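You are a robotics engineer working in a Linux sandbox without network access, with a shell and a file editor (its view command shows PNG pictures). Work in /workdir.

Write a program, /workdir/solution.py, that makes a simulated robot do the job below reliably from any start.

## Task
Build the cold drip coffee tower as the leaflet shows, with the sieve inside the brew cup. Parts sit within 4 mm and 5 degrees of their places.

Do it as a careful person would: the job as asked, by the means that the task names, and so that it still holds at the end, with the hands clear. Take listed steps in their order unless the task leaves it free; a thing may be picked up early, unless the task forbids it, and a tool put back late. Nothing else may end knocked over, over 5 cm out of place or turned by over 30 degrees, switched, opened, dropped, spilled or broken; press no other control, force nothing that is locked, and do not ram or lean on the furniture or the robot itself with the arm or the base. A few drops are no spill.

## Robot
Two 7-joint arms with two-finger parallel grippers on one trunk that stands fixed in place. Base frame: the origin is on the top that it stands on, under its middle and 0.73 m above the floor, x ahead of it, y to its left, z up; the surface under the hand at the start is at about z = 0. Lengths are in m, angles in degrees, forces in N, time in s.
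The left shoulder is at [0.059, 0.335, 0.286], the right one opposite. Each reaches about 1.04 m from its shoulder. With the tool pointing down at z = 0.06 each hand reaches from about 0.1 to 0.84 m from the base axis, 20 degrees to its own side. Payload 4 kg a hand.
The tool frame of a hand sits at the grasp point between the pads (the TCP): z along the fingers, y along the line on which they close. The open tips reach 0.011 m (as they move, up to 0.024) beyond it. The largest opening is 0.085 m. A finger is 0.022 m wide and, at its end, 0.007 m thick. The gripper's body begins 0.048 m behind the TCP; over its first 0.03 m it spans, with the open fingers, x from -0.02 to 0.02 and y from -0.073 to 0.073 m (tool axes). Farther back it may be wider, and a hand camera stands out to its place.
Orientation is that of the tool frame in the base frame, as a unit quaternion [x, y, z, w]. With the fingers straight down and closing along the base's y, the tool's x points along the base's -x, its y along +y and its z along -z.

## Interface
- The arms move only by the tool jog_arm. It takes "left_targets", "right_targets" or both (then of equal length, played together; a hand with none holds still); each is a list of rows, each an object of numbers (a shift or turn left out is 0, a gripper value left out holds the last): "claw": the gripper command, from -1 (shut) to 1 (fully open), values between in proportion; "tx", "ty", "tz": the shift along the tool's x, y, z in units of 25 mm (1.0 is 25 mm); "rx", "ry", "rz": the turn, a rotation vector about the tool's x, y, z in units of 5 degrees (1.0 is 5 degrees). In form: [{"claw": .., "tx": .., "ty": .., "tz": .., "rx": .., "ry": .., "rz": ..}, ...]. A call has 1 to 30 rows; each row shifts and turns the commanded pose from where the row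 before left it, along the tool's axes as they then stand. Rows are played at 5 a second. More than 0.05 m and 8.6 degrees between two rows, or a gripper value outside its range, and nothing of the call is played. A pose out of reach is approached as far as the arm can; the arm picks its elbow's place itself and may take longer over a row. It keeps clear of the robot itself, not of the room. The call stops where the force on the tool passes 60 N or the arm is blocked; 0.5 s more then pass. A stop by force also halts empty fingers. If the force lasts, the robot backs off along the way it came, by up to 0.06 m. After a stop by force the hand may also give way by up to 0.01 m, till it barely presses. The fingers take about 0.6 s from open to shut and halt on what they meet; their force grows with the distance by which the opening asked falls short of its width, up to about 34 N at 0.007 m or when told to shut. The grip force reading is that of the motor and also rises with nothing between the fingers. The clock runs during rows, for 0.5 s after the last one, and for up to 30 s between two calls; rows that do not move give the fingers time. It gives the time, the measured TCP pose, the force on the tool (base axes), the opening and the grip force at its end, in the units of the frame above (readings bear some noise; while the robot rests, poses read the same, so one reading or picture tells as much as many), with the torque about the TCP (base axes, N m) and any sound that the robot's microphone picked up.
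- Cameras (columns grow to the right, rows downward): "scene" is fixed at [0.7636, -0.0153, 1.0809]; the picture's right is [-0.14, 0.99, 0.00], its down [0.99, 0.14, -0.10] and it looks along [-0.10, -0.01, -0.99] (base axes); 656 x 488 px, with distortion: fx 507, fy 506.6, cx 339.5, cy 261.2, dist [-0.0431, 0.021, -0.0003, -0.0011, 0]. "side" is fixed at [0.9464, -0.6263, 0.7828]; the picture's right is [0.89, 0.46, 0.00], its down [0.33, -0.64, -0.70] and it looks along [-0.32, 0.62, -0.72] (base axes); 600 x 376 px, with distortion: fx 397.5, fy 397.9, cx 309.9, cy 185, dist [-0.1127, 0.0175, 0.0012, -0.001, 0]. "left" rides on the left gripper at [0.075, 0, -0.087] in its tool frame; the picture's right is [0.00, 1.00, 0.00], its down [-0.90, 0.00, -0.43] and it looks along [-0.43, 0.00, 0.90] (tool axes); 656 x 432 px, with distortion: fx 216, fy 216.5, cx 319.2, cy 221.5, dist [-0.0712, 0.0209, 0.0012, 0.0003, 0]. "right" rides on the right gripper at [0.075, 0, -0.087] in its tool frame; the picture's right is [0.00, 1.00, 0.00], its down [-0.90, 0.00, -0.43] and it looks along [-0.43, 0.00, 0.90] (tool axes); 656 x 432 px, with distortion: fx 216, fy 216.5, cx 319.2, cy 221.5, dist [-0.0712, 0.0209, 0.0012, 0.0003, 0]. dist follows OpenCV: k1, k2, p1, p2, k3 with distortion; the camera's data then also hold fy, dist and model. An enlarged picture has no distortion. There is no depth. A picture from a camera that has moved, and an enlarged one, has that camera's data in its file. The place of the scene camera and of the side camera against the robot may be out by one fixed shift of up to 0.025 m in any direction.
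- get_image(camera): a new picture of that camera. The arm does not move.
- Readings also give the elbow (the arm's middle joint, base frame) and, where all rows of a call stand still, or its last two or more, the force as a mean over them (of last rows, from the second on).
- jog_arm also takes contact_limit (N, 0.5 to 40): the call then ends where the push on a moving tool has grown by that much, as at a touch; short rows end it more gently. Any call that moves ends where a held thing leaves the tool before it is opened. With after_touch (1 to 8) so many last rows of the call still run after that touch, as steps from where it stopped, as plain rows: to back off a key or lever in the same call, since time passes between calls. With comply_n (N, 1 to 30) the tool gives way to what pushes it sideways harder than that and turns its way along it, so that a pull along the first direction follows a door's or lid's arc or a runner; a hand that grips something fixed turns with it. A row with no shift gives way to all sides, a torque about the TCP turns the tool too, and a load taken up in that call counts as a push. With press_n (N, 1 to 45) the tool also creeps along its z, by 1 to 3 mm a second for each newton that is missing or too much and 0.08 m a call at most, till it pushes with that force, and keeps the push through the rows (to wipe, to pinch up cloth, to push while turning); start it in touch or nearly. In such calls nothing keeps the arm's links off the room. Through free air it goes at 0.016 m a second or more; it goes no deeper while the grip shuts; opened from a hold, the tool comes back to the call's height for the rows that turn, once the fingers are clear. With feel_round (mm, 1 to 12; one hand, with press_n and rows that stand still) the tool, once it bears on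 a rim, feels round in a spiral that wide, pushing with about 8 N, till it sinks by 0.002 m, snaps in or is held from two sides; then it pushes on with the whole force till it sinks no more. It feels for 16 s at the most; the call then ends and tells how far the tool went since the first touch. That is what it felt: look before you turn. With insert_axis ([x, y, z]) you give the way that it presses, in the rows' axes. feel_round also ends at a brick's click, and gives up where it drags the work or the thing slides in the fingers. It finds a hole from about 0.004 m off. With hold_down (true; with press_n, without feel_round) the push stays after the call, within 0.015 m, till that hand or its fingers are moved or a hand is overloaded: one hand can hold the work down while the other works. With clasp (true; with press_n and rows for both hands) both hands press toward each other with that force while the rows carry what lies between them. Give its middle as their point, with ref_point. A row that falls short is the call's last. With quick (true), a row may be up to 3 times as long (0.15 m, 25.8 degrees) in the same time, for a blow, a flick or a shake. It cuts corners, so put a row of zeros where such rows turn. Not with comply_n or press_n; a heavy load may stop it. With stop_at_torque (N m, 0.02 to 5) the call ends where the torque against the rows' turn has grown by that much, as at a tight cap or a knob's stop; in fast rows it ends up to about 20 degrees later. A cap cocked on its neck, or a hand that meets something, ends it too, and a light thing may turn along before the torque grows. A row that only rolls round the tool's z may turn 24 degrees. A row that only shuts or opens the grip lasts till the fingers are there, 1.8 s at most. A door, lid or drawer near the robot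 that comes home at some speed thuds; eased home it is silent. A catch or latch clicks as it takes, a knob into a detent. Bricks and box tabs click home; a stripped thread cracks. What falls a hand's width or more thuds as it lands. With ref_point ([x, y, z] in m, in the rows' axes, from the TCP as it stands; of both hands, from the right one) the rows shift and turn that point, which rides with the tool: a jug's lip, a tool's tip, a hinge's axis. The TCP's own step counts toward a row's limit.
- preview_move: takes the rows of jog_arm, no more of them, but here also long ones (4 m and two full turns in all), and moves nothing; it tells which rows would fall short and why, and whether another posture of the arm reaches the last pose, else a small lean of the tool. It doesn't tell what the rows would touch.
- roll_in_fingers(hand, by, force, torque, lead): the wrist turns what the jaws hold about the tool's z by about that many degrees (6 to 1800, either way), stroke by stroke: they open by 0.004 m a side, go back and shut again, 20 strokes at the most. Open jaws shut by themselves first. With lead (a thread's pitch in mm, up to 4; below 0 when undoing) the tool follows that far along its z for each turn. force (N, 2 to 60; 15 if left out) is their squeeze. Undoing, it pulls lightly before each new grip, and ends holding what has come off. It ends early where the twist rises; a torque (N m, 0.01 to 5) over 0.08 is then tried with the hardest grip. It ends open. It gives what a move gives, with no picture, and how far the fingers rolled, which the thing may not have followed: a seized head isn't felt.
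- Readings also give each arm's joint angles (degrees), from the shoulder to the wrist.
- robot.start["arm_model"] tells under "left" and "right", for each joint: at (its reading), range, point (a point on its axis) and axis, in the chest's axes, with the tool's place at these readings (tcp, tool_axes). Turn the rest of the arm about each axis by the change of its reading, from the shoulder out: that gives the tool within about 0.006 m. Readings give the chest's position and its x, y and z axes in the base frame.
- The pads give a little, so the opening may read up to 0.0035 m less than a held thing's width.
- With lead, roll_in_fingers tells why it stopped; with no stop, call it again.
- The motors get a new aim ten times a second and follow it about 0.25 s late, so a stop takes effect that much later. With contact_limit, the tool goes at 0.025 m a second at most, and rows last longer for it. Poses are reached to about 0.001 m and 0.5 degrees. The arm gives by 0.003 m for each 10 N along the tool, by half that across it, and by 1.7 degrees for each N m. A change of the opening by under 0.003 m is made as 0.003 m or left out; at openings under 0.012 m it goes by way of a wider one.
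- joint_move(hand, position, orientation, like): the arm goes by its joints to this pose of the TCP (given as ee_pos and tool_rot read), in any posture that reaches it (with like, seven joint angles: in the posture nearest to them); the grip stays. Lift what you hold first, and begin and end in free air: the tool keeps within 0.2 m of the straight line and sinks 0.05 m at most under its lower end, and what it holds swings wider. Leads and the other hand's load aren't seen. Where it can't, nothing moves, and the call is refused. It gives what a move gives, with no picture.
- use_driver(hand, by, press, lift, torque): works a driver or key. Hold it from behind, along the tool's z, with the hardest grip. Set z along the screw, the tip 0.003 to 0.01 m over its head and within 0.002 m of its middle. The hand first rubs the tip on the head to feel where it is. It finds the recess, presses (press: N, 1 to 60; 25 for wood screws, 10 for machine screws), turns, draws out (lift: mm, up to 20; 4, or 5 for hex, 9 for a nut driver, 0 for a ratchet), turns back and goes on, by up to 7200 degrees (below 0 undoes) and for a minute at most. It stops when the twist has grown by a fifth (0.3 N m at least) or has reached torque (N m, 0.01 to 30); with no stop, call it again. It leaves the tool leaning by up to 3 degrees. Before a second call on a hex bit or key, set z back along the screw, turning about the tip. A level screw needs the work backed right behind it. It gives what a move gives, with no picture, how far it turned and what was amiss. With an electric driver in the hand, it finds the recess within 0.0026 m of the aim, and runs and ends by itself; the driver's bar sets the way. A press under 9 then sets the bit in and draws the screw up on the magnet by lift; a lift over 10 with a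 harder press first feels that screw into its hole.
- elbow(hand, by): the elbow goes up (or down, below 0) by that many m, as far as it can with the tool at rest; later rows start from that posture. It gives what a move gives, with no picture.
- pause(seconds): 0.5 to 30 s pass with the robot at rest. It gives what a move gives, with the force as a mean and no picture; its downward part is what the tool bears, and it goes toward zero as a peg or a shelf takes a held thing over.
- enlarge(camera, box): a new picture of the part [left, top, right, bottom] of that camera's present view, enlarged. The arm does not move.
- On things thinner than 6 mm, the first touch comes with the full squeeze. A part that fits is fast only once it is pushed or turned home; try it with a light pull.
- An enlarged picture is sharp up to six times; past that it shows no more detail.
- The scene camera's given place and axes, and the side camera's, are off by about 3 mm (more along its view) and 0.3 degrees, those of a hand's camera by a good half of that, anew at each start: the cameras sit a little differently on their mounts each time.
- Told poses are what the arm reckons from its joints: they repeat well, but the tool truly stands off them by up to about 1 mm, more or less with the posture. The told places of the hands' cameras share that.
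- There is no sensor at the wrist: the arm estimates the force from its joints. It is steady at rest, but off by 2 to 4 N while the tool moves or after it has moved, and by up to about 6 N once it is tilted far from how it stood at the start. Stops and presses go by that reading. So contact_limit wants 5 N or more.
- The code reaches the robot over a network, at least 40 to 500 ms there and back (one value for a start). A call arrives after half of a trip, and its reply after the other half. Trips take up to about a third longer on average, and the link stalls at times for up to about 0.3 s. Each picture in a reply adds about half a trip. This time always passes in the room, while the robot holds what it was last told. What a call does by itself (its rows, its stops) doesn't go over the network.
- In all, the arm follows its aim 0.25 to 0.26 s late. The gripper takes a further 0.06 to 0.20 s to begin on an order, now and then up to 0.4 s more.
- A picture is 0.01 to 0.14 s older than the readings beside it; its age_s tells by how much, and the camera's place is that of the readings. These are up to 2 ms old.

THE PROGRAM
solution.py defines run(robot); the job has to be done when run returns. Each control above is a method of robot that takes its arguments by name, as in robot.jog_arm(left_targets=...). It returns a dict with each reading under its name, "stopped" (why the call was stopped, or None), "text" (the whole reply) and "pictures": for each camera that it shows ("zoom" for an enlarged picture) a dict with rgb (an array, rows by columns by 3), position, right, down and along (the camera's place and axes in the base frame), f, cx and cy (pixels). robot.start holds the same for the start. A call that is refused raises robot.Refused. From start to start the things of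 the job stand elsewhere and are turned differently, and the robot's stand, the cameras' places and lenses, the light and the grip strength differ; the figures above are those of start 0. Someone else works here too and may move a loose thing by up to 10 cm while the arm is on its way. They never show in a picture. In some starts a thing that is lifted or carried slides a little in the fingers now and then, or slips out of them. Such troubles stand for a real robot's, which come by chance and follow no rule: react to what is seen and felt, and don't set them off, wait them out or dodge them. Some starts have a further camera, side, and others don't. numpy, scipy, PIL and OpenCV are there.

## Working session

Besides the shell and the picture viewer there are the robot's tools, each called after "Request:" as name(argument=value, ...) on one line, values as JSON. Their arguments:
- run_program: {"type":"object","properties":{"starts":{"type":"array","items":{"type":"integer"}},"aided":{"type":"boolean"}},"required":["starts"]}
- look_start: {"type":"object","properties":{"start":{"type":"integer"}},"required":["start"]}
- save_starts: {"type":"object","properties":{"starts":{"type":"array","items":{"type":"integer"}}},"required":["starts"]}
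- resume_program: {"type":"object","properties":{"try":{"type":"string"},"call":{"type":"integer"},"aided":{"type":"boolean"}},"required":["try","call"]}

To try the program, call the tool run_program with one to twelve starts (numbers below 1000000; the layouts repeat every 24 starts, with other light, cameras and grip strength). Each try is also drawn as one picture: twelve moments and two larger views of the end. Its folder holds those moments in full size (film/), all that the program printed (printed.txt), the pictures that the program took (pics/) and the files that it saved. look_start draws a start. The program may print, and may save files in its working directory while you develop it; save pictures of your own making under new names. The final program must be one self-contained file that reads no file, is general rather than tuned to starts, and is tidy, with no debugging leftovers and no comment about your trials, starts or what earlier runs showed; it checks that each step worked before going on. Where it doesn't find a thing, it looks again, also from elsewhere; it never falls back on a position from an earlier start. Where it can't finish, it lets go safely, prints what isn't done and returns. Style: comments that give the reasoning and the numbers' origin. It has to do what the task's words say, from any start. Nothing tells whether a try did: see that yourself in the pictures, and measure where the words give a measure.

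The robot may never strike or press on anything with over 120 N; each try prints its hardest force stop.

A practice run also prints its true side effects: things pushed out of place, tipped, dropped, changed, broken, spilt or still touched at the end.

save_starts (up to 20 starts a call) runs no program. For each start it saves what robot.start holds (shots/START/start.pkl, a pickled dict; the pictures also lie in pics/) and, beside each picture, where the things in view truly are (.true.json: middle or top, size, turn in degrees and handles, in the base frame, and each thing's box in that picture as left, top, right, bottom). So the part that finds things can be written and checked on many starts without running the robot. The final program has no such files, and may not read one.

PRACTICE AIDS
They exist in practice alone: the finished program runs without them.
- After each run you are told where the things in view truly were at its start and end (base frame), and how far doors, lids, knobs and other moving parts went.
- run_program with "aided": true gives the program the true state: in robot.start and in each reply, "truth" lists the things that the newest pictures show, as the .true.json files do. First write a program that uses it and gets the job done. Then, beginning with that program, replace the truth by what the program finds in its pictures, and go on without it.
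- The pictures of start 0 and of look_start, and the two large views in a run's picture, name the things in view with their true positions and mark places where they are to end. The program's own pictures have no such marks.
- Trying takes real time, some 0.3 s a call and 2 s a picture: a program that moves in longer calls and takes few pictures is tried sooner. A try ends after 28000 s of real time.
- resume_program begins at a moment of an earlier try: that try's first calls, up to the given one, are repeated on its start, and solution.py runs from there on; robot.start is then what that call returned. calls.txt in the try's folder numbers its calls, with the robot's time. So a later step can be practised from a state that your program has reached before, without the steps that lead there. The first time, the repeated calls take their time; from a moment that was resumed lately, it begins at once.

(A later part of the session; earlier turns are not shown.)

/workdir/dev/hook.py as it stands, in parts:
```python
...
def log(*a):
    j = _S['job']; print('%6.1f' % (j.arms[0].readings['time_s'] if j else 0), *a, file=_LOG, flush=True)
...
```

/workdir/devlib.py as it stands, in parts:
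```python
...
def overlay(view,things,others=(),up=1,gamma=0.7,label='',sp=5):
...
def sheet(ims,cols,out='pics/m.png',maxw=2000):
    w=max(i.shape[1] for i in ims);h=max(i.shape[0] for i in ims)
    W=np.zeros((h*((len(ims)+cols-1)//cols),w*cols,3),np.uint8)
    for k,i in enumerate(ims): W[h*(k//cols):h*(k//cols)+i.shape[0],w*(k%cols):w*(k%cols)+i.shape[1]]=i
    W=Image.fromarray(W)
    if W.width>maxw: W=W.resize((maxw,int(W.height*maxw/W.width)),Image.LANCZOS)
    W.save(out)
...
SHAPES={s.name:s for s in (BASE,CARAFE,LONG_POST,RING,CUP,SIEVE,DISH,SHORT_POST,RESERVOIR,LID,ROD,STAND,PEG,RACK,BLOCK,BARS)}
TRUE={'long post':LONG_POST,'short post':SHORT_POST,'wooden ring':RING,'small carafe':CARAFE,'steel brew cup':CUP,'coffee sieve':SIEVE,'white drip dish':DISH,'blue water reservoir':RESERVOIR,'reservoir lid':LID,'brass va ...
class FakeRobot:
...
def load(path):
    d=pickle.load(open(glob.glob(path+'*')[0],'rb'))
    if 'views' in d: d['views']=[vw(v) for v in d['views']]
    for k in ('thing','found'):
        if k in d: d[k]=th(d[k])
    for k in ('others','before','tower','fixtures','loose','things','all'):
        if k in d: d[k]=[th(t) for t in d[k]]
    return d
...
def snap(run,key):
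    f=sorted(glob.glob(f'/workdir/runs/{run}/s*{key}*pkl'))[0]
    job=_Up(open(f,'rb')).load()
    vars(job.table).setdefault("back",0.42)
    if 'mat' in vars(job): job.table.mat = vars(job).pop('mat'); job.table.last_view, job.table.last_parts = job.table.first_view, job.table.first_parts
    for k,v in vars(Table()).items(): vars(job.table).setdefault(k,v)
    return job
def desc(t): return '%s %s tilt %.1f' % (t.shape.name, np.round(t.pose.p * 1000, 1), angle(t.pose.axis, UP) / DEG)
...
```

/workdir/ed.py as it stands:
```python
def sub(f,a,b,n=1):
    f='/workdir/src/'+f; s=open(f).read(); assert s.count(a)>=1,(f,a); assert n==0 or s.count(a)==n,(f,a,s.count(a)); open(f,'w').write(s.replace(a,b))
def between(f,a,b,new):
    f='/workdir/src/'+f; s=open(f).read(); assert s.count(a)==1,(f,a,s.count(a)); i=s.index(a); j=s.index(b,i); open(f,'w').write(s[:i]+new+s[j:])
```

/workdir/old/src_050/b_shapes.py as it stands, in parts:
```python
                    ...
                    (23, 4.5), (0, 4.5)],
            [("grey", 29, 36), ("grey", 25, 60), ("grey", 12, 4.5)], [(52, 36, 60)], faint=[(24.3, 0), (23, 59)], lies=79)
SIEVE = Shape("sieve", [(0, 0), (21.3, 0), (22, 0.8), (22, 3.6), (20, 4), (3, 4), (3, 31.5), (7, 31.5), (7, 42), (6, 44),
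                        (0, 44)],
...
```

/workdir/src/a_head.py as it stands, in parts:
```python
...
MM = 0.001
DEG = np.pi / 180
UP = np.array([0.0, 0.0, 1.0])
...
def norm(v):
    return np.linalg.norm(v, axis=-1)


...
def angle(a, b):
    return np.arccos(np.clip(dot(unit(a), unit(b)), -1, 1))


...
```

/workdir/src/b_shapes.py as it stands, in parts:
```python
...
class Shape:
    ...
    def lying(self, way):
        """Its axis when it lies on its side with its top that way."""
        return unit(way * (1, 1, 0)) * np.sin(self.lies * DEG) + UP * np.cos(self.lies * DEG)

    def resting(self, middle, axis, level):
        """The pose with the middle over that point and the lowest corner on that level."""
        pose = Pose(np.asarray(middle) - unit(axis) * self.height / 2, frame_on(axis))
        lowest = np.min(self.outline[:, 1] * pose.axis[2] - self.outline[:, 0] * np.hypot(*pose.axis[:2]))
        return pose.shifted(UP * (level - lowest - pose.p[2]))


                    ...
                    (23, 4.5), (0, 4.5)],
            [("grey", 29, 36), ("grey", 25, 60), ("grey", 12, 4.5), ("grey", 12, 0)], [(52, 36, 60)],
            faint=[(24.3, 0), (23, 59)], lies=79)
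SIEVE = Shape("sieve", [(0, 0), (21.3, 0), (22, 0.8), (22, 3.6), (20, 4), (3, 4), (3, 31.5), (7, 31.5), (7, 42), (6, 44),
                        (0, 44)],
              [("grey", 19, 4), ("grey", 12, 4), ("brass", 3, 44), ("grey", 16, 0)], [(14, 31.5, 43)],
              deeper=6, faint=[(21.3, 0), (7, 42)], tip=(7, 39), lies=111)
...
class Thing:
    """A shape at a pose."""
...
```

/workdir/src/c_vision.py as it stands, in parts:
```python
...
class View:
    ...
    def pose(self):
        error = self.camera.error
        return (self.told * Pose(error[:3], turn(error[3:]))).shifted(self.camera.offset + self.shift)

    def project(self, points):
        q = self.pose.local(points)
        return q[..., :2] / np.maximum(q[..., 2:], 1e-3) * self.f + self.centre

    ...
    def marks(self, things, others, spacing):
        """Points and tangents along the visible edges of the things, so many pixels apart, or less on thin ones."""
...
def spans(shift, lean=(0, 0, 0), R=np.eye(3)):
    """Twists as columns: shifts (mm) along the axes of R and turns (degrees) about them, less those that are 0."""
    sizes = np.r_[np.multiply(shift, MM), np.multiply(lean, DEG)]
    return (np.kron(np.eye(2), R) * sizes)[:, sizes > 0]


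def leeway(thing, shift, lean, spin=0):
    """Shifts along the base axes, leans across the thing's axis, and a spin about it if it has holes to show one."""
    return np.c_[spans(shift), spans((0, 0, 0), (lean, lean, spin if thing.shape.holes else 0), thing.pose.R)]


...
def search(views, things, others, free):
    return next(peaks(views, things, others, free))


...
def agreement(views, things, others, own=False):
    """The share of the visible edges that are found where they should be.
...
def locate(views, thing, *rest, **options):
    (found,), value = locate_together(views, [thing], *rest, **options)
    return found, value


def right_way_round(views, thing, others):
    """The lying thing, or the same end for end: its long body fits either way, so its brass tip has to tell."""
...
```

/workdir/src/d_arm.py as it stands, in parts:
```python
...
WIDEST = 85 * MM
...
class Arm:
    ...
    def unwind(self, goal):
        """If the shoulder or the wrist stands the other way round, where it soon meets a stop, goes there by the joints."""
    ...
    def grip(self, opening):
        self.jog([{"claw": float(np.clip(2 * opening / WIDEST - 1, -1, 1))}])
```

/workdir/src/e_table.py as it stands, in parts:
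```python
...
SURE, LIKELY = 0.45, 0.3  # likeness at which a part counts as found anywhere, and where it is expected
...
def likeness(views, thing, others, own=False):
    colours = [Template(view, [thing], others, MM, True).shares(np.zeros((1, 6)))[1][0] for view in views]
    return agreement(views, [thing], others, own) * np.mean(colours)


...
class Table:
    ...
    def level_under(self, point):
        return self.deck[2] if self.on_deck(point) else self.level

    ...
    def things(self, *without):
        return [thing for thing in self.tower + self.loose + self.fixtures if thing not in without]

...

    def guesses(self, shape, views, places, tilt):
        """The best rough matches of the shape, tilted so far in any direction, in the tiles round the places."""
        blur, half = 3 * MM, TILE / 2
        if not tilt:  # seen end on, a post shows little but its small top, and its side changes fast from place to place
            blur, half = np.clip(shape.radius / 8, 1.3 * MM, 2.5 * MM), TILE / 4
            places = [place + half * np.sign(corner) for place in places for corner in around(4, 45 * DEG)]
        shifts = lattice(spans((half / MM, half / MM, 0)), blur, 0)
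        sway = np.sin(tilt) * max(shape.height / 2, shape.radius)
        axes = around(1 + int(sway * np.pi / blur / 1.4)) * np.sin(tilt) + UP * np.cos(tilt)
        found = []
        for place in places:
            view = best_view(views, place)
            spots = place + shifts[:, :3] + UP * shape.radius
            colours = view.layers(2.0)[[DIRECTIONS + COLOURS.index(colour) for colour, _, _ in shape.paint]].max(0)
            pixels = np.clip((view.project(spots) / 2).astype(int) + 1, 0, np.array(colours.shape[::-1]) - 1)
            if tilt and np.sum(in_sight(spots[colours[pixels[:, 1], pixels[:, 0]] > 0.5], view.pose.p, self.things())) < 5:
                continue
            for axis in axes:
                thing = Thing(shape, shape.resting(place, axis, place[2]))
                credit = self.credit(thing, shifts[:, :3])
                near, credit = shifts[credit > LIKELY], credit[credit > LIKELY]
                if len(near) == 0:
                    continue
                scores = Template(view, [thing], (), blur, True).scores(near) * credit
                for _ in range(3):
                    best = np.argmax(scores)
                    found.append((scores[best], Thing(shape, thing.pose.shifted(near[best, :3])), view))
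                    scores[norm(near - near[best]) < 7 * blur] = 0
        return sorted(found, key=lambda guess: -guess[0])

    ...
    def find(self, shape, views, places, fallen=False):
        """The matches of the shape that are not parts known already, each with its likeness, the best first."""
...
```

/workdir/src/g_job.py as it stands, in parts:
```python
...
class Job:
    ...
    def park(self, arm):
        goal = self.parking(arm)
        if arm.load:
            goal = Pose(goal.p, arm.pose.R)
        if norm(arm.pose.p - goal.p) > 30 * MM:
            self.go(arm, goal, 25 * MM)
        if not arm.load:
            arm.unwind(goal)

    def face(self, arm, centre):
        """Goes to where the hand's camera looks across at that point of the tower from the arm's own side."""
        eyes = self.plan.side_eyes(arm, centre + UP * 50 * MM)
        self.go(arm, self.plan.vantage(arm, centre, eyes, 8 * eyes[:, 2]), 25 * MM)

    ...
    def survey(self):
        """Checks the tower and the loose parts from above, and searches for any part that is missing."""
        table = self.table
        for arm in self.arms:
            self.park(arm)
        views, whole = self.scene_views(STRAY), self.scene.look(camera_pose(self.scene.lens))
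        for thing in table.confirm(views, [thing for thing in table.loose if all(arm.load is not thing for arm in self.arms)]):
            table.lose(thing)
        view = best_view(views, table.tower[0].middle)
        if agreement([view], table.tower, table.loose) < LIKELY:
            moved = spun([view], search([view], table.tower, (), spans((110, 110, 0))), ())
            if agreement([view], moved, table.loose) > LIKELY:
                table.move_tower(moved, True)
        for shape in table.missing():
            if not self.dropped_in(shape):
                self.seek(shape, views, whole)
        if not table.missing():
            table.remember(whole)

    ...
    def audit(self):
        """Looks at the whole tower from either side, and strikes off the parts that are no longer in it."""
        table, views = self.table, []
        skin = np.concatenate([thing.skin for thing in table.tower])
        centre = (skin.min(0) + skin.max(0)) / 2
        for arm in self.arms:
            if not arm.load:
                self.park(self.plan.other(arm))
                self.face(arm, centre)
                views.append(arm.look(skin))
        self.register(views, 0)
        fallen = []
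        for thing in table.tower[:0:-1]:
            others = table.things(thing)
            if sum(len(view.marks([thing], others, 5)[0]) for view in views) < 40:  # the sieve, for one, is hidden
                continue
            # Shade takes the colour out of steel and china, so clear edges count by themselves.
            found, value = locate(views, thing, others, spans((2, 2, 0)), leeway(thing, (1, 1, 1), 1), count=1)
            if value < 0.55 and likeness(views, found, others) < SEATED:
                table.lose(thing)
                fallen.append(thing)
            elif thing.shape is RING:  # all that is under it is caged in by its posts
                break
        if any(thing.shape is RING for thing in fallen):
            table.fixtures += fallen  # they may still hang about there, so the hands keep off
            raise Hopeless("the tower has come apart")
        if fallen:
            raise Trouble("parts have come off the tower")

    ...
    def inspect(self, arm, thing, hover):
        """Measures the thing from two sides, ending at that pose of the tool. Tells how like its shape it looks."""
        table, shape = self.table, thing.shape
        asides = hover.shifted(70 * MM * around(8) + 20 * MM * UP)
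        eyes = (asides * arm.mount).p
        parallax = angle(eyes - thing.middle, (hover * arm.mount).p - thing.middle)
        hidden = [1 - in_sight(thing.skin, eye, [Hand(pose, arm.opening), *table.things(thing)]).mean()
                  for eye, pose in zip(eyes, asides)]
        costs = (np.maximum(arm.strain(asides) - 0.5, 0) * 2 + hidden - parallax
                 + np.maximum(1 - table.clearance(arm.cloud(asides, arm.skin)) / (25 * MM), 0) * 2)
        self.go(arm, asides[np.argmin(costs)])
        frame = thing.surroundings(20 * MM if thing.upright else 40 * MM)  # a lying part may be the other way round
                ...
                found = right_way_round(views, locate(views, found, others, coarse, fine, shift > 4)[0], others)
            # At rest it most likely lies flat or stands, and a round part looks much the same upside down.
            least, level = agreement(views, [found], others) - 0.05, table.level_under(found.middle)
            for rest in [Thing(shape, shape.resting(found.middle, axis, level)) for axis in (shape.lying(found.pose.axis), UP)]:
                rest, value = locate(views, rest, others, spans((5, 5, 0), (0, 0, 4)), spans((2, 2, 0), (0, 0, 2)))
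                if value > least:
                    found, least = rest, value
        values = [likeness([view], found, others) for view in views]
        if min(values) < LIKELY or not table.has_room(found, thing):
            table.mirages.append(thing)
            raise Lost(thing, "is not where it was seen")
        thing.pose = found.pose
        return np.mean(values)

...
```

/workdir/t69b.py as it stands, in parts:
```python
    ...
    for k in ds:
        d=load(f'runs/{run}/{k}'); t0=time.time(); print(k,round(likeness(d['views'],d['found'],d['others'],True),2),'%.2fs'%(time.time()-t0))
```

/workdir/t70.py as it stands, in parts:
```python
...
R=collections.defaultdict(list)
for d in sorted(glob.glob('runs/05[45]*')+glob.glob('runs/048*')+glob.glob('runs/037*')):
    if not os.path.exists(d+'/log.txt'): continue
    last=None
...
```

View /workdir/pics/m.png

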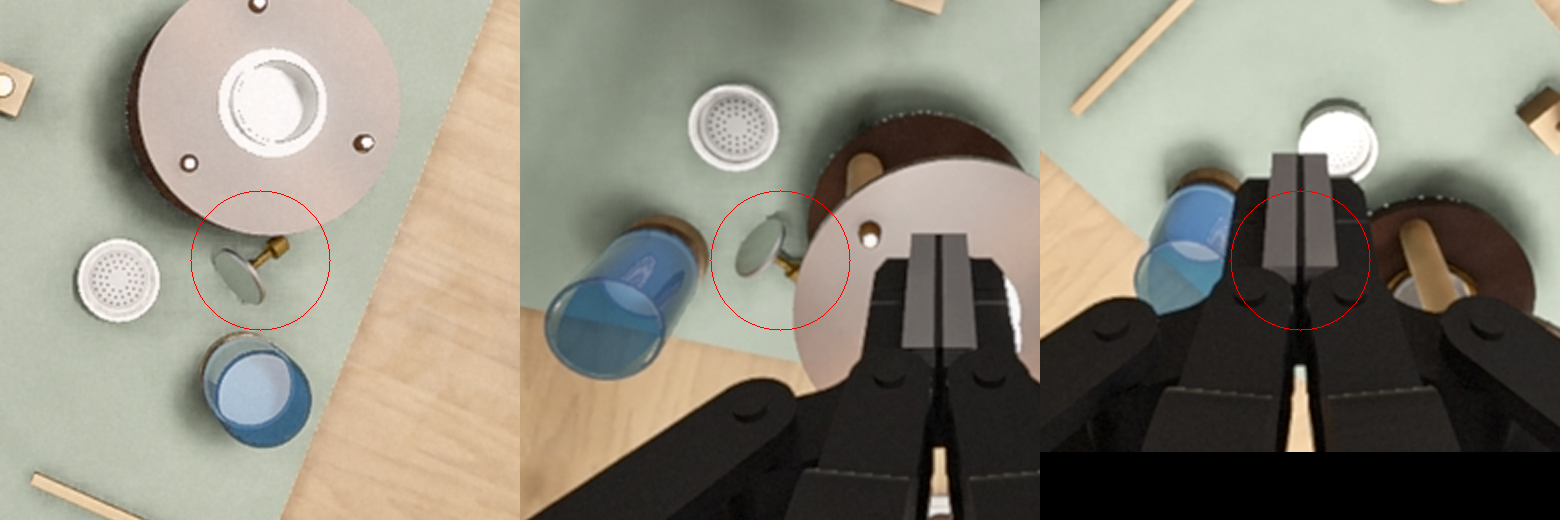

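```bash
cd /workdir && cat > t71.py <<'E'
from devlib import *
import re
from multiprocessing import Pool
cases=[]
for d in sorted(glob.glob('runs/055*')+glob.glob('runs/048*')):
    tr=None;sn=None;n=0
    for l in open(d+'/log.txt'):
        m=re.search(r'TRUTH coffee sieve \[(.*?)\] tilt (\S+)',l)
        if m: tr=(np.array(m.group(1).split(),float)*MM,m.group(2))
        m=re.search(r'SNAP (\S+survey)',l)
        if m: sn=m.group(1)
        m=re.search(r'FIND (d\d+) sieve \S+ (\S+)',l)
        if m and tr is not None and n<2: cases.append((d[5:],sn[1:],m.group(1),m.group(2),tr)); n+=1
P=dict(now=SIEVE.paint,new=[(c,r*MM,z*MM) for c,r,z in [("grey", 19, 4), ("grey", 12, 4), ("brass", 3, 44), ("brass", 7, 37)]])
def one(a):
    (run,sn,k,cam,tr),pk=a; SIEVE.paint=P[pk]
    job=snap(run,sn); T=job.table; D=load(f'runs/{run}/{k}'); T.loose=D['loose']; T.changes=D['changes']; T.mirages=[]
    r=T.find(SIEVE,D['views'],D['places'],True)
    return '%s %s %s truth tilt %s %s: '%(run,k,cam,tr[1],pk)+'; '.join('%s%.0f/%.2f'%('*' if norm(t.middle-tr[0])<10*MM else '',angle(t.pose.axis,UP)/DEG,v) for t,v in r[:6])
with Pool(2) as p:
    for s in p.imap(one,[(c,k) for c in cases for k in P]): print(s,flush=True)
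E
OMP_NUM_THREADS=1 python t71.py
```

```text
055_start265 d045 scene truth tilt 111 now: 69/0.34; 0/0.30; 60/0.30; 0/0.25; 42/0.24; 42/0.24
055_start265 d045 scene truth tilt 111 new: *111/0.70; *109/0.58; *111/0.52; 142/0.49; 111/0.45; 180/0.42
055_start265 d050 left truth tilt 111 now: 180/0.32; 0/0.29; 0/0.28; 180/0.23; 0/0.22; 0/0.21
055_start265 d050 left truth tilt 111 new: 111/0.65; 117/0.46; 180/0.45; 118/0.39; 75/0.37; 78/0.31
055_start266 d038 scene truth tilt 0 now: *0/0.76; *2/0.66; *120/0.61; 18/0.53; 180/0.52; 23/0.51
055_start266 d038 scene truth tilt 0 new: *0/0.76; *2/0.63; 111/0.62; 69/0.55; *138/0.55; 18/0.54
```

```bash
cd /workdir && grep -h "FORCED DROP sieve\|TRUTH coffee sieve\|FIND.*sieve" runs/048*/log.txt runs/029_start130/log.txt runs/032_start142/log.txt | head -30; cat > t72.py <<'E'
from devlib import *
import re,collections
V=dict(now=[(c,r/MM,z/MM) for c,r,z in SIEVE.paint],none=[("grey", 19, 4), ("grey", 12, 4), ("brass", 3, 44)],brass=[("grey", 19, 4), ("grey", 12, 4), ("brass", 3, 44), ("brass", 7, 37)],yellow=[("grey", 19, 4), ("grey", 12, 4), ("brass", 3, 44), ("yellow", 7, 37)])
R=collections.defaultdict(list)
for d in sorted(glob.glob('runs/05[45]*')+glob.glob('runs/048*')+glob.glob('runs/037*')+glob.glob('runs/032*')):
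    if not os.path.exists(d+'/log.txt'): continue
    last=None; L=open(d+'/log.txt').read().split('\n')
    for i,l in enumerate(L):
        m=re.search(r'locate (d\d+) sieve',l)
        if m: last=m.group(1)
        kind='seated' if 'PLACED sieve' in l else None
        m=re.search(r'inspected sieve \[(.*?)\] tilt (\S+) (\S+)',l)
        if m: kind='stand' if float(m.group(2))<8 else 'lying' if abs(float(m.group(2))-111)<10 else 'mirage'
        if kind:
            D=load(f'{d}/{last}'); a=[]
            if m and kind!='stand':
                p=np.array(m.group(1).split(),float)*MM
                for j in range(i-1,i-6,-1):
                    mm=re.search(r'locate (d\d+) sieve',L[j])
                    if mm and norm(load(f'{d}/{mm.group(1)}')['found'].pose.p-p)<2e-4: D=load(f'{d}/{mm.group(1)}'); break
                else: continue
            for k in V:
                SIEVE.paint=[(c,r*MM,z*MM) for c,r,z in V[k]]
                a.append(likeness(D['views'],D['found'],D['others'],True) if kind=='seated' else np.mean([likeness([v],D['found'],D['others'],True) for v in D['views']]))
            R[kind].append(a)
print(list(V))
for k in R: print(k,len(R[k]),'min',np.min(R[k],0).round(2),'med',np.median(R[k],0).round(2),'max',np.max(R[k],0).round(2))
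E
python t72.py
```

```text
 855.6 TEXT FORCED DROP sieve [ 675.2 -217.5  132.6] tilt 0.4
 865.3 FIND d062 sieve 13.2s scene changes 2117
 696.5 TEXT FORCED DROP sieve [ 711.6 -127.6  102.8] tilt 0.1
 707.6 FIND d056 sieve 12.9s scene changes 1942
 545.4 TEXT FORCED DROP sieve [ 690.9 -216.3  132.7] tilt 0.1
 553.7 FIND d043 sieve 13.0s scene changes 253
 469.2       TRUTH coffee sieve [699. -64.  30.] tilt 0
 476.2 FIND d039 sieve 13.5s scene changes 3882
 576.5       TRUTH coffee sieve [ 688. -105.   30.] tilt 0
 586.7 FIND d043 sieve 9.7s scene changes 3758
 636.4       TRUTH coffee sieve [ 684. -104.   30.] tilt 0
 644.3 FIND d049 sieve 9.6s scene changes 2628
['now', 'none', 'brass', 'yellow']
stand 35 min [0.53 0.53 0.53 0.53] med [0.81 0.81 0.79 0.78] max [0.87 0.87 0.87 0.87]
seated 19 min [0.56 0.56 0.57 0.57] med [0.75 0.75 0.75 0.74] max [0.82 0.82 0.83 0.83]
mirage 13 min [0.11 0.12 0.12 0.12] med [0.38 0.44 0.44 0.44] max [0.59 0.63 0.63 0.63]
```

```bash
cd /workdir && cat > t73.py <<'E'
from devlib import *
import re
ims=[]
for d in sorted(glob.glob('runs/05[45]*')+glob.glob('runs/048*')+glob.glob('runs/037*')+glob.glob('runs/032*')):
    if not os.path.exists(d+'/log.txt'): continue
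    L=open(d+'/log.txt').read().split('\n')
    for i,l in enumerate(L):
        m=re.search(r'inspected sieve \[(.*?)\] tilt (\S+) (\S+)',l)
        if m and float(m.group(2))>8:
            p=np.array(m.group(1).split(),float)*MM
            for j in range(i-1,i-6,-1):
                mm=re.search(r'locate (d\d+) sieve',L[j])
                if mm and norm(load(f'{d}/{mm.group(1)}')['found'].pose.p-p)<2e-4: D=load(f'{d}/{mm.group(1)}'); break
            else: continue
            o=[round(likeness([v],D['found'],D['others'],True),2) for v in D['views']]
            print(d,m.group(0),o,[len(v.marks([D['found']],D['others'],5)[0]) for v in D['views']])
            if np.mean(o)>0.4 and len(ims)<6:
                for v in D['views']:
                    im=overlay(v,[D['found']],D['others'],up=2,sp=6); c=(v.project(D['found'].middle)*2).astype(int); r=180
                    ims.append(np.pad(im,((r,r),(r,r),(0,0)))[c[1]:c[1]+2*r,c[0]:c[0]+2*r].copy())
sheet(ims,6)
E
python t73.py
```

```text
runs/055_start265 inspected sieve [554.2  80.7 197.3] tilt 153.0 0.55 [np.float64(0.5), np.float64(0.0)] [124, 57]
runs/055_start265 inspected sieve [550.5  76.1 191.2] tilt 160.5 0.64 [np.float64(0.33), np.float64(0.85)] [137, 126]
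runs/055_start265 inspected sieve [551.2  75.9 189.5] tilt 163.2 0.59 [np.float64(0.19), np.float64(0.03)] [119, 62]
runs/055_start265 inspected sieve [550.6  76.  190.9] tilt 161.4 0.64 [np.float64(0.35), np.float64(0.79)] [137, 121]
runs/055_start265 inspected sieve [551.3  75.9 189.4] tilt 161.0 0.56 [np.float64(0.29), np.float64(0.5)] [132, 69]
runs/055_start265 inspected sieve [550.9  71.3 187.5] tilt 163.8 0.59 [np.float64(0.21), np.float64(0.54)] [127, 67]
runs/055_start265 inspected sieve [550.4  72.1 187.3] tilt 170.3 0.59 [np.float64(0.33), np.float64(0.46)] [126, 66]
runs/055_start265 inspected sieve [550.7  72.1 187.2] tilt 167.5 0.59 [np.float64(0.34), np.float64(0.46)] [128, 68]
runs/055_start265 inspected sieve [550.5  76.  191.3] tilt 161.2 0.64 [np.float64(0.36), np.float64(0.0)] [137, 124]
runs/055_start265 inspected sieve [550.9  71.6 190.3] tilt 167.2 0.53 [np.float64(0.36), np.float64(0.19)] [122, 92]
runs/055_start265 inspected sieve [550.4  72.3 187.1] tilt 171.0 0.62 [np.float64(0.31), np.float64(0.44)] [124, 79]
runs/055_start265 inspected sieve [550.5  72.1 187.3] tilt 168.4 0.59 [np.float64(0.3), np.float64(0.47)] [126, 67]
runs/055_start265 inspected sieve [551.   71.7 188.1] tilt 164.0 0.59 [np.float64(0.31), np.float64(0.46)] [132, 68]
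```

View /workdir/pics/m.png

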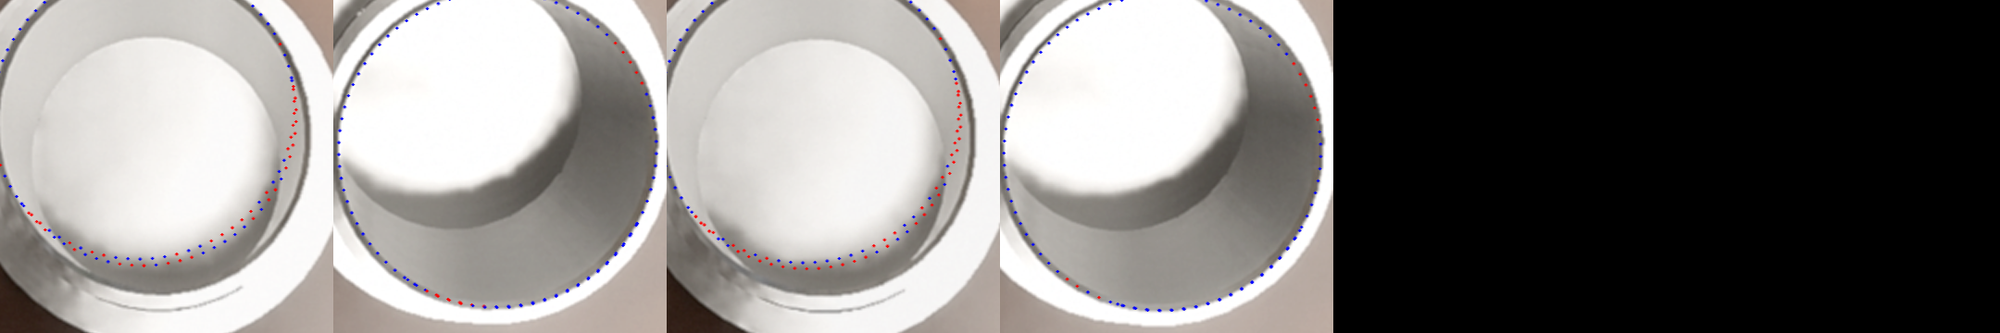

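```bash
cd /workdir && python - <<'E'
s=open('t71.py').read()
s=s.replace('''P=dict(now=SIEVE.paint,new=''','''P=dict(none=[(c,r*MM,z*MM) for c,r,z in [("grey", 19, 4), ("grey", 12, 4), ("brass", 3, 44)]],yellow=[(c,r*MM,z*MM) for c,r,z in [("grey", 19, 4), ("grey", 12, 4), ("brass", 3, 44), ("yellow", 7, 37)]],new=''')
s=s.replace("'%s%.0f/%.2f'%('*' if norm(t.middle-tr[0])<10*MM else '',","'%s%.0f/%.2f'%('*' if norm(t.middle-tr[0])<10*MM else '(%.0f)'%(norm(t.middle-tr[0])/MM),")
open('t71.py','w').write(s)
E
OMP_NUM_THREADS=1 python t71.py
```

```text
055_start265 d045 scene truth tilt 111 none: *111/0.72; *109/0.59; (13)149/0.51; (20)124/0.49; (24)111/0.48; (36)111/0.48
055_start265 d045 scene truth tilt 111 yellow: *111/0.70; *110/0.58; (31)88/0.49; (13)111/0.45; (17)180/0.42; (16)180/0.41
055_start265 d045 scene truth tilt 111 new: *111/0.70; *109/0.58; *111/0.52; (16)142/0.49; (13)111/0.45; (17)180/0.42
055_start265 d050 left truth tilt 111 none: (15)111/0.65; (20)117/0.46; (18)180/0.45; (18)118/0.39; (179)79/0.38; (37)99/0.37
055_start265 d050 left truth tilt 111 yellow: (15)111/0.65; (20)117/0.46; (18)180/0.45; (18)118/0.39; (46)75/0.37; (23)78/0.31
055_start265 d050 left truth tilt 111 new: (15)111/0.65; (20)117/0.46; (18)180/0.45; (18)118/0.39; (46)75/0.37; (23)78/0.31
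055_start266 d038 scene truth tilt 0 none: *0/0.76; *2/0.66; *120/0.65; (19)180/0.60; *138/0.55; *111/0.53
055_start266 d038 scene truth tilt 0 yellow: *0/0.74; *2/0.65; *138/0.55; (11)19/0.52; (13)23/0.49; (15)141/0.48
055_start266 d038 scene truth tilt 0 new: *0/0.76; *2/0.63; (21)111/0.62; (150)69/0.55; *138/0.55; (11)18/0.54
```

```bash
cd /workdir && python - <<'E'
from ed import *
sub('b_shapes.py','("brass", 3, 44), ("grey", 16, 0)]','("brass", 3, 44), ("yellow", 7, 37)]')
E
cat > t74.py <<'E'
from devlib import *
import re
from multiprocessing import Pool
NAME={'cup':'steel brew cup','dish':'white drip dish','lid':'reservoir lid'}
cases=[]
for d in sorted(glob.glob('runs/05[45]*')+glob.glob('runs/048*')):
    sn=None; seen=set()
    for l in open(d+'/log.txt'):
        m=re.search(r'SNAP (\S+survey)',l)
        if m: sn=m.group(1)
        m=re.search(r'FIND (d\d+) (cup|dish|lid) \S+ scene',l)
        if m and m.group(2) not in seen: seen.add(m.group(2)); cases.append((d[5:],sn[1:],m.group(1),m.group(2)))
NOW={k:list(SHAPES[k].paint) for k in NAME}
def one(a):
    (run,sn,k,name),pk=a; S=SHAPES[name]; S.paint=[p for p in NOW[name] if pk=='now' or p[2]>0]
    job=snap(run,sn); T=job.table; D=load(f'runs/{run}/{k}'); T.loose=D['loose']; T.changes=D['changes']; T.mirages=[]
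    tr=D['truth']; tr=[t for t in (tr['things'] if isinstance(tr,dict) else tr) if t['name']==NAME[name]]
    c,tilt=(np.array(tr[0]['centre']),tr[0]['tilt']) if tr else (np.zeros(3),None)
    r=T.find(S,D['views'],D['places'],True)
    return '%s %s %s %s truth tilt %s %s: '%(run,k,name,c,tilt,pk)+'; '.join('%s%.0f/%.2f'%('*' if norm(t.middle-c)<10*MM else '(%.0f)'%(norm(t.middle-c)/MM),angle(t.pose.axis,UP)/DEG,v) for t,v in r[:4])
with Pool(2) as p:
    for s in p.imap(one,[(c,k) for c in cases for k in ('now','bare')]): print(s,flush=True)
E
OMP_NUM_THREADS=1 python t74.py
```

```text
048_start264 d044 cup [ 0.593 -0.19   0.038] truth tilt 0 now: *0/0.75; *180/0.65; *5/0.63; *4/0.63
048_start264 d044 cup [ 0.593 -0.19   0.038] truth tilt 0 bare: *0/0.75; *180/0.66; *5/0.63; *4/0.63
048_start268 d048 cup [ 0.612 -0.058  0.038] truth tilt 0 now: *0/0.83; *0/0.82; *180/0.67; *2/0.67
048_start268 d048 cup [ 0.612 -0.058  0.038] truth tilt 0 bare: *0/0.83; *0/0.82; *180/0.67; *2/0.67
048_start268 d064 dish [0.59  0.24  0.019] truth tilt 0 now: *0/0.65; *180/0.64; (18)126/0.63; (18)127/0.61
048_start268 d064 dish [0.59  0.24  0.019] truth tilt 0 bare: *0/0.65; *180/0.64; (18)126/0.63; (18)127/0.61
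048_start268 d108 lid [0.702 0.002 0.018] truth tilt 0 now: *0/0.81; *0/0.77; *11/0.65; *11/0.65
048_start268 d108 lid [0.702 0.002 0.018] truth tilt 0 bare: *0/0.81; *0/0.77; *11/0.65; *11/0.65
048_start275 d110 lid [0.624 0.282 0.018] truth tilt 0 now: *0/0.86; *1/0.68; *5/0.68; *7/0.68
048_start275 d110 lid [0.624 0.282 0.018] truth tilt 0 bare: *0/0.86; *1/0.68; *5/0.68; *7/0.68
048_start281 d033 cup [ 0.581 -0.162  0.038] truth tilt 0 now: *0/0.81; *5/0.65; *5/0.63; *180/0.63
048_start281 d033 cup [ 0.581 -0.162  0.038] truth tilt 0 bare: *0/0.81; *5/0.65; *5/0.63; *180/0.63
054_start306 d057 cup [ 0.623 -0.21   0.038] truth tilt 0 now: *0/0.83; *1/0.68; *2/0.67; *180/0.67
054_start306 d057 cup [ 0.623 -0.21   0.038] truth tilt 0 bare: *0/0.83; *1/0.68; *2/0.67; *180/0.67
054_start308 d082 dish [0.542 0.294 0.019] truth tilt 0 now: *180/0.66; *0/0.65; (17)90/0.63; (14)14/0.60
054_start308 d082 dish [0.542 0.294 0.019] truth tilt 0 bare: *180/0.66; *0/0.65; (17)90/0.63; (14)14/0.60
055_start266 d087 lid [0.666 0.056 0.038] truth tilt 90 now: *90/0.76; *90/0.59; *90/0.59; (13)98/0.57
055_start266 d087 lid [0.666 0.056 0.038] truth tilt 90 bare: *90/0.76; *90/0.59; *90/0.58; (14)99/0.56
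055_start274 d120 dish [0.538 0.028 0.163] truth tilt 0 now: *0/0.69; *180/0.65; *8/0.59; (19)90/0.59
055_start274 d120 dish [0.538 0.028 0.163] truth tilt 0 bare: *0/0.69; *180/0.65; *8/0.59; (19)90/0.59
055_start274 d168 lid [0.638 0.178 0.018] truth tilt 0 now: *0/0.71; *9/0.58; *5/0.56; *9/0.56
055_start274 d168 lid [0.638 0.178 0.018] truth tilt 0 bare: *0/0.71; *9/0.58; *5/0.56; *9/0.56
```

```bash
cd /workdir && awk '/dish has just been moved/ {p=1} /PLACED dish/ {exit} p' runs/054_start308/log.txt | grep -v "confirm\|ELBOW\|SNAP" | cut -c1-180 | head -50
```

```text
 767.6 TROUBLE the dish has just been moved
 772.1 FIND d082 dish 8.4s scene changes 2218
 772.1       dish [542.3 293.2  30.8] tilt 180.0 0.66 credit [1.]
 772.1       dish [544.1 291.5   8.9] tilt 0.0 0.65 credit [1.]
 772.1       dish [553.9 281.3  35.3] tilt 90.0 0.63 credit [1.]
 772.1       dish [544.  292.1  21.7] tilt 14.2 0.60 credit [1.]
 772.1       dish [542.9 293.5  17.3] tilt 13.7 0.60 credit [1.]
 787.7   locate d083 dish [542.4 294.   38.4] tilt 179.7 moved [0. 0. 0.] 0.0deg agr [0.95 0.77] shifts [0. 0. 0.] [0. 0. 0.] 0.2s
 787.7   locate d084 dish [547.5 284.6  35.3] tilt 90.0 moved [0.09 0.28 0.  ] 0.3deg agr [0.3  0.29] shifts [0. 0. 0.] [0. 0. 0.] 0.1s
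 787.7   locate d085 dish [542.3 294.1   8.3] tilt 0.0 moved [-0.12 -0.01  0.  ] 0.0deg agr [0.73 0.77] shifts [0. 0. 0.] [0. 0. 0.] 0.2s
 787.7   inspected dish [542.4 294.   38.4] tilt 179.7 0.86
 787.7   VERIFY True dish [542.4 294.   38.4] tilt 179.7
 787.7 CHOOSE None 1.1s
 794.5   locate d086 dish [542.2 294.3  38.4] tilt 179.5 moved [ 0. -0. -0.] 0.0deg agr [0.94 0.74] shifts [0. 0. 0.] [0. 0. 0.] 0.2s
 794.5   locate d087 dish [540.5 305.2  35.3] tilt 90.0 moved [0.23 0.08 0.  ] 0.0deg agr [0.26 0.36] shifts [0. 0. 0.] [0. 0. 0.] 0.1s
 794.5   locate d088 dish [542.1 294.2   8.3] tilt 0.0 moved [-0.12 -0.06  0.  ] 0.0deg agr [0.72 0.81] shifts [0. 0. 0.] [0. 0. 0.] 0.2s
 794.5   inspected dish [542.2 294.3  38.4] tilt 179.5 0.84
 794.5   VERIFY True dish [542.2 294.3  38.4] tilt 179.5
 794.5 CHOOSE None 1.0s
 794.5 CHOOSE ('left', 'dish [582.2 274.3   8.3] tilt 0.0', 'tilt 0', array([ 0.  ,  0.  , 30.33]), 'slack', 0.008, 'cost 1.62') 1.6s
 794.5 CHOOSE None 1.0s
 794.5 CHOOSE ('left', 'dish [593.2 274.3  35.3] tilt 90.0', 'tilt 75', array([-15.15,   0.  ,  24.88]), 'slack', 0.008, 'cost 6.64') 1.3s
 794.5 CHOOSE None 1.1s
 794.5 CHOOSE ('left', 'dish [590.  266.5  35.3] tilt 90.0', 'tilt 60', array([-11.62,   0.  ,  29.16]), 'slack', 0.008, 'cost 5.79') 1.3s
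 794.5 CHOOSE None 1.1s
 794.5 CHOOSE ('left', 'dish [570.  282.   35.3] tilt 90.0', 'tilt 90', array([-9.33,  0.  , 22.  ]), 'slack', 0.008, 'cost 7.40') 1.7s
 794.5 CHOOSE ('left', 'dish [542.2 294.3  38.4] tilt 179.5', 'tilt 135', array([-10.77,   0.  ,   7.73]), 'slack', 0.008, 'cost 8.38') 0.9s
 808.0   grip left 70.0 -> 70.0 0.0
 816.2   locate d089 dish [542.3 294.4  38.3] tilt 179.7 moved [-0. -0. -0.] 0.0deg agr [0.81 0.8 ] shifts [0. 0. 0.] [0. 0. 0.] 0.2s
 816.2   locate d090 dish [543.3 283.5  35.3] tilt 90.0 moved [ 0.01 -0.01  0.  ] 0.2deg agr [0.29 0.28] shifts [0. 0. 0.] [0. 0. 0.] 0.2s
 816.2   locate d091 dish [542.1 293.9   8.3] tilt 0.0 moved [-0.16 -0.54  0.  ] 0.0deg agr [0.7  0.79] shifts [0. 0. 0.] [0. 0. 0.] 0.2s
 816.2   inspected dish [542.3 294.4  38.3] tilt 179.7 0.76
 822.7   locate d092 dish [542.1 294.   38.5] tilt 179.7 moved [-0.23 -0.41  0.2 ] 0.0deg agr [0.84] shifts [0. 0. 0.] 0.0s
 826.3   feel left left 1.0 F [ 0.7 -3.3  0.9] j [-26  59  -9  85 -35  64 141] 
 831.4   grip left 0.0 -> 53.5 22.3
 833.9       TRUTH white drip dish [541. 294.  53.] tilt 0
 836.0       TRUTH white drip dish [542. 294. 114.] tilt 0
 841.1       TRUTH white drip dish [557. 269. 113.] tilt 90
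 844.4       TRUTH white drip dish [556. 269.  79.] tilt 90
 846.5       TRUTH white drip dish [557. 268.  75.] tilt 90
 851.4   feel left left 0.4 F [ 0.8 -3.2  1.4] j [-11  66  10  66 -43  89  -1] 
 851.4       TRUTH white drip dish [557. 268.  35.] tilt 90
 852.7   grip left 61.5 -> 61.6 0.0
 852.7       TRUTH white drip dish [538. 246.  19.] tilt 0
 857.5 ASIDE True dish [542.2 294.3  38.4] tilt 179.5 -> dish [570.  282.   35.3] tilt 90.0 [] 11.9s
 857.5 TROUBLE the dish could not be taken as it lay
 863.2 CHOOSE ('left', 'dish [570.  282.   35.3] tilt 90.0', 'tilt 90', array([-9.33,  0.  , 22.  ]), 'slack', 0.008, 'cost 7.40') 1.7s
 868.5   grip left 70.0 -> 70.8 0.1
 874.3   locate d093 dish [545.8 251.8  34.9] tilt 142.1 moved [0.01 0.03 0.07] 0.2deg agr [0.66 0.62] shifts [0. 0. 0.] [0. 0. 0.] 0.2s
 874.3   locate d094 dish [549.1 254.3  35.3] tilt 90.0 moved [-0.03 -0.02  0.  ] 0.6deg agr [0.37 0.38] shifts [0. 0. 0.] [0. 0. 0.] 0.2s
```

```bash
cd /workdir && cat > e1.py <<'E'
from ed import *
sub('b_shapes.py','''("grey", 12, 4.5), ("grey", 12, 0)], [(52, 36, 60)],
            faint=''','''("grey", 12, 4.5)], [(52, 36, 60)],
            faint=''')
between('g_job.py','''        others = table.things(thing)
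        if thing.upright:''','''        if min(values) < LIKELY''','''        found = table.measure(views, thing)
        values = [likeness([view], found, table.things(thing), own=True) for view in views]
''')
sub('g_job.py','''        table, shape = self.table, thing.shape
        asides =''','''        table = self.table
        asides =''')
sub('e_table.py','''    def guesses(self, shape''','''    def measure(self, views, thing):
        """The thing as it fits close views from two sides."""
        shape, others = thing.shape, self.things(thing)
        if thing.upright:
            return locate(views, thing, others, leeway(thing, (12, 12, 10), 0, 4), leeway(thing, (2, 2, 2), 1, 2))[0]
        # From above, a tilt is seen only roughly, so the search starts wide, led by the colours, and closes in.
        for shift, lean in ((20, 35), (10, 15), (4, 6)):
            coarse, fine = leeway(thing, (shift, shift, shift), lean, 6), leeway(thing, (2, 2, 2), 4, 2)
            thing = right_way_round(views, locate(views, thing, others, coarse, fine, shift > 4)[0], others)
        # It most likely rests flat. A round part also fits well upside down and afloat, so such a fit counts for nothing.
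        value = agreement(views, [thing], others) * (thing.pose.axis[2] > -0.95)
        middle, level = thing.middle, self.level_under(thing.middle)
        for axis in (-UP, shape.lying(thing.pose.axis), UP):
            flat = Thing(shape, shape.resting(middle, axis, level))
            fit = locate(views, flat, others, spans((5, 5, 0), (0, 0, 4)), spans((2, 2, 0), (0, 0, 2)))
            if fit[1] > value - 0.05:
                thing, value = fit
        return thing

    def guesses(self, shape''')
sub('g_job.py','''        """Goes to where the hand's camera looks across at that point of the tower from the arm's own side."""
''','''        """Goes to where the hand's camera looks across at that point of the tower from the arm's own side."""
''')
sub('g_job.py','''        if not arm.load:
            arm.unwind(goal)
''','''        if not arm.load:
            arm.unwind(goal)
            if arm.opening < 10 * MM:  # shut fingers hide the middle of the hand's pictures
                arm.grip(WIDEST)
''')
E
python e1.py && sed -n '/def inspect/,/def free_arm/p' src/g_job.py && cat > t75.py <<'E'
from devlib import *
import re
from multiprocessing import Pool
NAME={s.name:k for k,s in TRUE.items()}
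cases=[]
for d in sorted(glob.glob('runs/05[245]*')+glob.glob('runs/048*')+glob.glob('runs/037*')):
    if not os.path.exists(d+'/log.txt'): continue
    ks=[]; sn=None
    for l in open(d+'/log.txt'):
        m=re.search(r'SNAP s(\d+\S+)\.pkl',l)
        if m: sn=m.group(1)
        m=re.search(r'^ *(\S+) +locate (d\d+) (.*?) \[',l)
        if m: ks=[k for k in ks if k[0]==m.group(1)]+[m.groups()]
        if 'inspected' in l and len(ks)>=2 and '283' not in d and '265' not in d: cases.append((d[5:],sn,ks[0][1],l.strip()[7:70]))
def one(a):
    run,sn,k,l=a; D=load(f'runs/{run}/{k}'); T=snap(run,sn).table; T.things=lambda *w: D['others']
    if D['thing'].upright: return None
    f=T.measure(D['views'],D['thing'])
    return '%s %s %s -> %s %.2f'%(run,k,l,desc(f),np.mean([likeness([v],f,D['others'],True) for v in D['views']]))
with Pool(2) as p:
    for s in p.imap(one,cases):
        if s: print(s,flush=True)
E
OMP_NUM_THREADS=1 python t75.py
```

```text
    def inspect(self, arm, thing, hover):
        """Measures the thing from two sides, ending at that pose of the tool. Tells how like its shape it looks."""
        table = self.table
        asides = hover.shifted(70 * MM * around(8) + 20 * MM * UP)
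        eyes = (asides * arm.mount).p
        parallax = angle(eyes - thing.middle, (hover * arm.mount).p - thing.middle)
        hidden = [1 - in_sight(thing.skin, eye, [Hand(pose, arm.opening), *table.things(thing)]).mean()
                  for eye, pose in zip(eyes, asides)]
        costs = (np.maximum(arm.strain(asides) - 0.5, 0) * 2 + hidden - parallax
                 + np.maximum(1 - table.clearance(arm.cloud(asides, arm.skin)) / (25 * MM), 0) * 2)
        self.go(arm, asides[np.argmin(costs)])
        frame = thing.surroundings(20 * MM if thing.upright else 40 * MM)  # a lying part may be the other way round
        views = [arm.look(frame)]
        self.go(arm, hover)
        views.append(arm.look(frame))
        found = table.measure(views, thing)
        values = [likeness([view], found, table.things(thing), own=True) for view in views]
        if min(values) < LIKELY or not table.has_room(found, thing):
            table.mirages.append(thing)
            raise Lost(thing, "is not where it was seen")
        thing.pose = found.pose
        return np.mean(values)

    def free_arm(self, point):
048_start264 d002  inspected reservoir [526.1 118.2  34.1] tilt 81.2 0.73 -> reservoir [526.1 118.2  34.1] tilt 81.2 0.72
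048_start264 d005  inspected reservoir [524.8 118.5  33.7] tilt 81.3 0.56 -> reservoir [524.8 118.5  33.7] tilt 81.3 0.57
048_start264 d048  inspected cup [ 596.  -191.1   77.4] tilt 174.1 0.62 -> cup [ 592.6 -190.2    8.3] tilt 0.0 0.57
048_start264 d050  inspected cup [ 595.4 -191.6   75.6] tilt 174.5 0.60 -> cup [ 592.6 -190.4    8.3] tilt 0.0 0.58
048_start264 d172   inspected rod [489.6 331.2  29.1] tilt 101.5 0.45 -> rod [489.3 331.2  28.8] tilt 101.0 0.44
048_start264 d186   inspected rod [561.2 330.9  26.7] tilt 100.7 0.50 -> rod [562.4 331.3  25.2] tilt 98.0 0.52
048_start264 d222   inspected rod [ 475.8 -382.1   29.6] tilt 102.1 0.32 -> rod [ 475.8 -382.1   29.7] tilt 102.3 0.41
048_start264 d340   inspected rod [ 495.2 -306.9   86.2] tilt 142.4 0.32 -> rod [ 509.4 -307.2  105.3] tilt 180.0 0.36
048_start264 d388   inspected rod [460.1 331.4  24.1] tilt 89.7 0.31 -> rod [460.  331.5  23.5] tilt 88.9 0.31
048_start268 d002  inspected reservoir [492.5 210.   19.9] tilt 58.2 0.64 -> reservoir [492.5 210.   19.9] tilt 58.2 0.64
048_start268 d005  inspected reservoir [492.5 209.7  19.3] tilt 57.9 0.58 -> reservoir [492.5 209.7  19.3] tilt 57.8 0.58
048_start268 d119   inspected rod [618.8 216.1  10.7] tilt 86.3 0.69 -> rod [618.8 216.1  10.7] tilt 86.3 0.69
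048_start268 d121   inspected rod [618.8 216.4  10.7] tilt 86.3 0.71 -> rod [618.8 216.4  10.7] tilt 86.3 0.71
048_start275 d002  inspected reservoir [532.3 203.6  38. ] tilt 90.0 0.62 -> reservoir [532.3 203.6  38. ] tilt 90.0 0.62
048_start275 d005  inspected reservoir [532.  203.8  38. ] tilt 90.0 0.63 -> reservoir [532.1 203.8  38. ] tilt 90.0 0.62
048_start275 d007  inspected reservoir [532.9 203.6  38. ] tilt 90.0 0.64 -> reservoir [532.9 203.6  38. ] tilt 90.0 0.64
048_start275 d011  inspected reservoir [676.4 262.1  38. ] tilt 90.0 0.62 -> reservoir [676.4 262.1  38. ] tilt 90.0 0.61
048_start275 d121   inspected rod [616.6 210.4  10.6] tilt 86.3 0.69 -> rod [616.7 210.5  10.6] tilt 86.3 0.68
048_start275 d123   inspected rod [617.  210.8  10.6] tilt 86.3 0.68 -> rod [617.  210.8  10.6] tilt 86.3 0.68
052_start304 d002  inspected cup [ 591.9 -188.1   74.5] tilt 174.9 0.66 -> cup [ 589.6 -189.7    8. ] tilt 0.0 0.73
052_start304 d034  inspected cup [ 592.  -187.8   75.3] tilt 174.4 0.66 -> cup [ 589.9 -190.     8. ] tilt 0.0 0.72
052_start304 d037  inspected cup [ 633.  -207.4   68.8] tilt 172.3 0.58 -> cup [ 632.2 -211.2    8. ] tilt 0.0 0.72
052_start304 d039  inspected cup [ 633.7 -208.2   70.4] tilt 172.9 0.61 -> cup [ 632.3 -211.4    8. ] tilt 0.0 0.71
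052_start304 d042  inspected cup [ 587.6 -192.    76.2] tilt 173.0 0.68 -> cup [ 584.9 -195.     8. ] tilt 0.0 0.74
054_start308 d083  inspected dish [542.4 294.   38.4] tilt 179.7 0.86 -> dish [542.3 294.1   8.3] tilt 0.0 0.75
054_start308 d086  inspected dish [542.2 294.3  38.4] tilt 179.5 0.84 -> dish [542.1 294.2   8.3] tilt 0.0 0.76
054_start308 d089  inspected dish [542.3 294.4  38.3] tilt 179.7 0.76 -> dish [542.1 293.9   8.3] tilt 0.0 0.75
054_start308 d093  inspected dish [538.6 245.9   8.3] tilt 0.0 0.71 -> dish [538.6 245.9   8.3] tilt 0.0 0.72
055_start266 d088   inspected lid [661.6  46.6  37.8] tilt 90.0 0.88 -> lid [661.6  46.6  37.8] tilt 90.0 0.88
055_start266 d093   inspected lid [662.   47.1  37.8] tilt 90.0 0.86 -> lid [662.   47.1  37.8] tilt 90.0 0.86
055_start269 d084  inspected reservoir [631.8 335.6  38. ] tilt 90.0 0.65 -> reservoir [631.8 335.6  38. ] tilt 90.0 0.65
055_start269 d088  inspected reservoir [632.1 336.2  38. ] tilt 90.0 0.65 -> reservoir [632.1 336.2  38. ] tilt 90.0 0.65
055_start274 d010  inspected carafe [ 536.1 -107.7   37.2] tilt 90.0 0.43 -> carafe [ 536.  -107.8   37.2] tilt 90.0 0.42
055_start274 d013  inspected carafe [ 536.  -107.8   37.2] tilt 90.0 0.40 -> carafe [ 535.1 -113.2   10.2] tilt 84.5 0.46
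055_start274 d060  inspected carafe [ 536.  -107.6   37.2] tilt 90.0 0.42 -> carafe [ 536.1 -107.6   37.2] tilt 90.0 0.41
055_start274 d063  inspected carafe [ 538.3 -107.4   56.9] tilt 109.6 0.65 -> carafe [ 538.3 -107.5   56.4] tilt 109.6 0.66
055_start274 d066  inspected carafe [ 538.1 -107.6   57.8] tilt 109.9 0.65 -> carafe [ 538.1 -107.6   57.8] tilt 109.9 0.65
```

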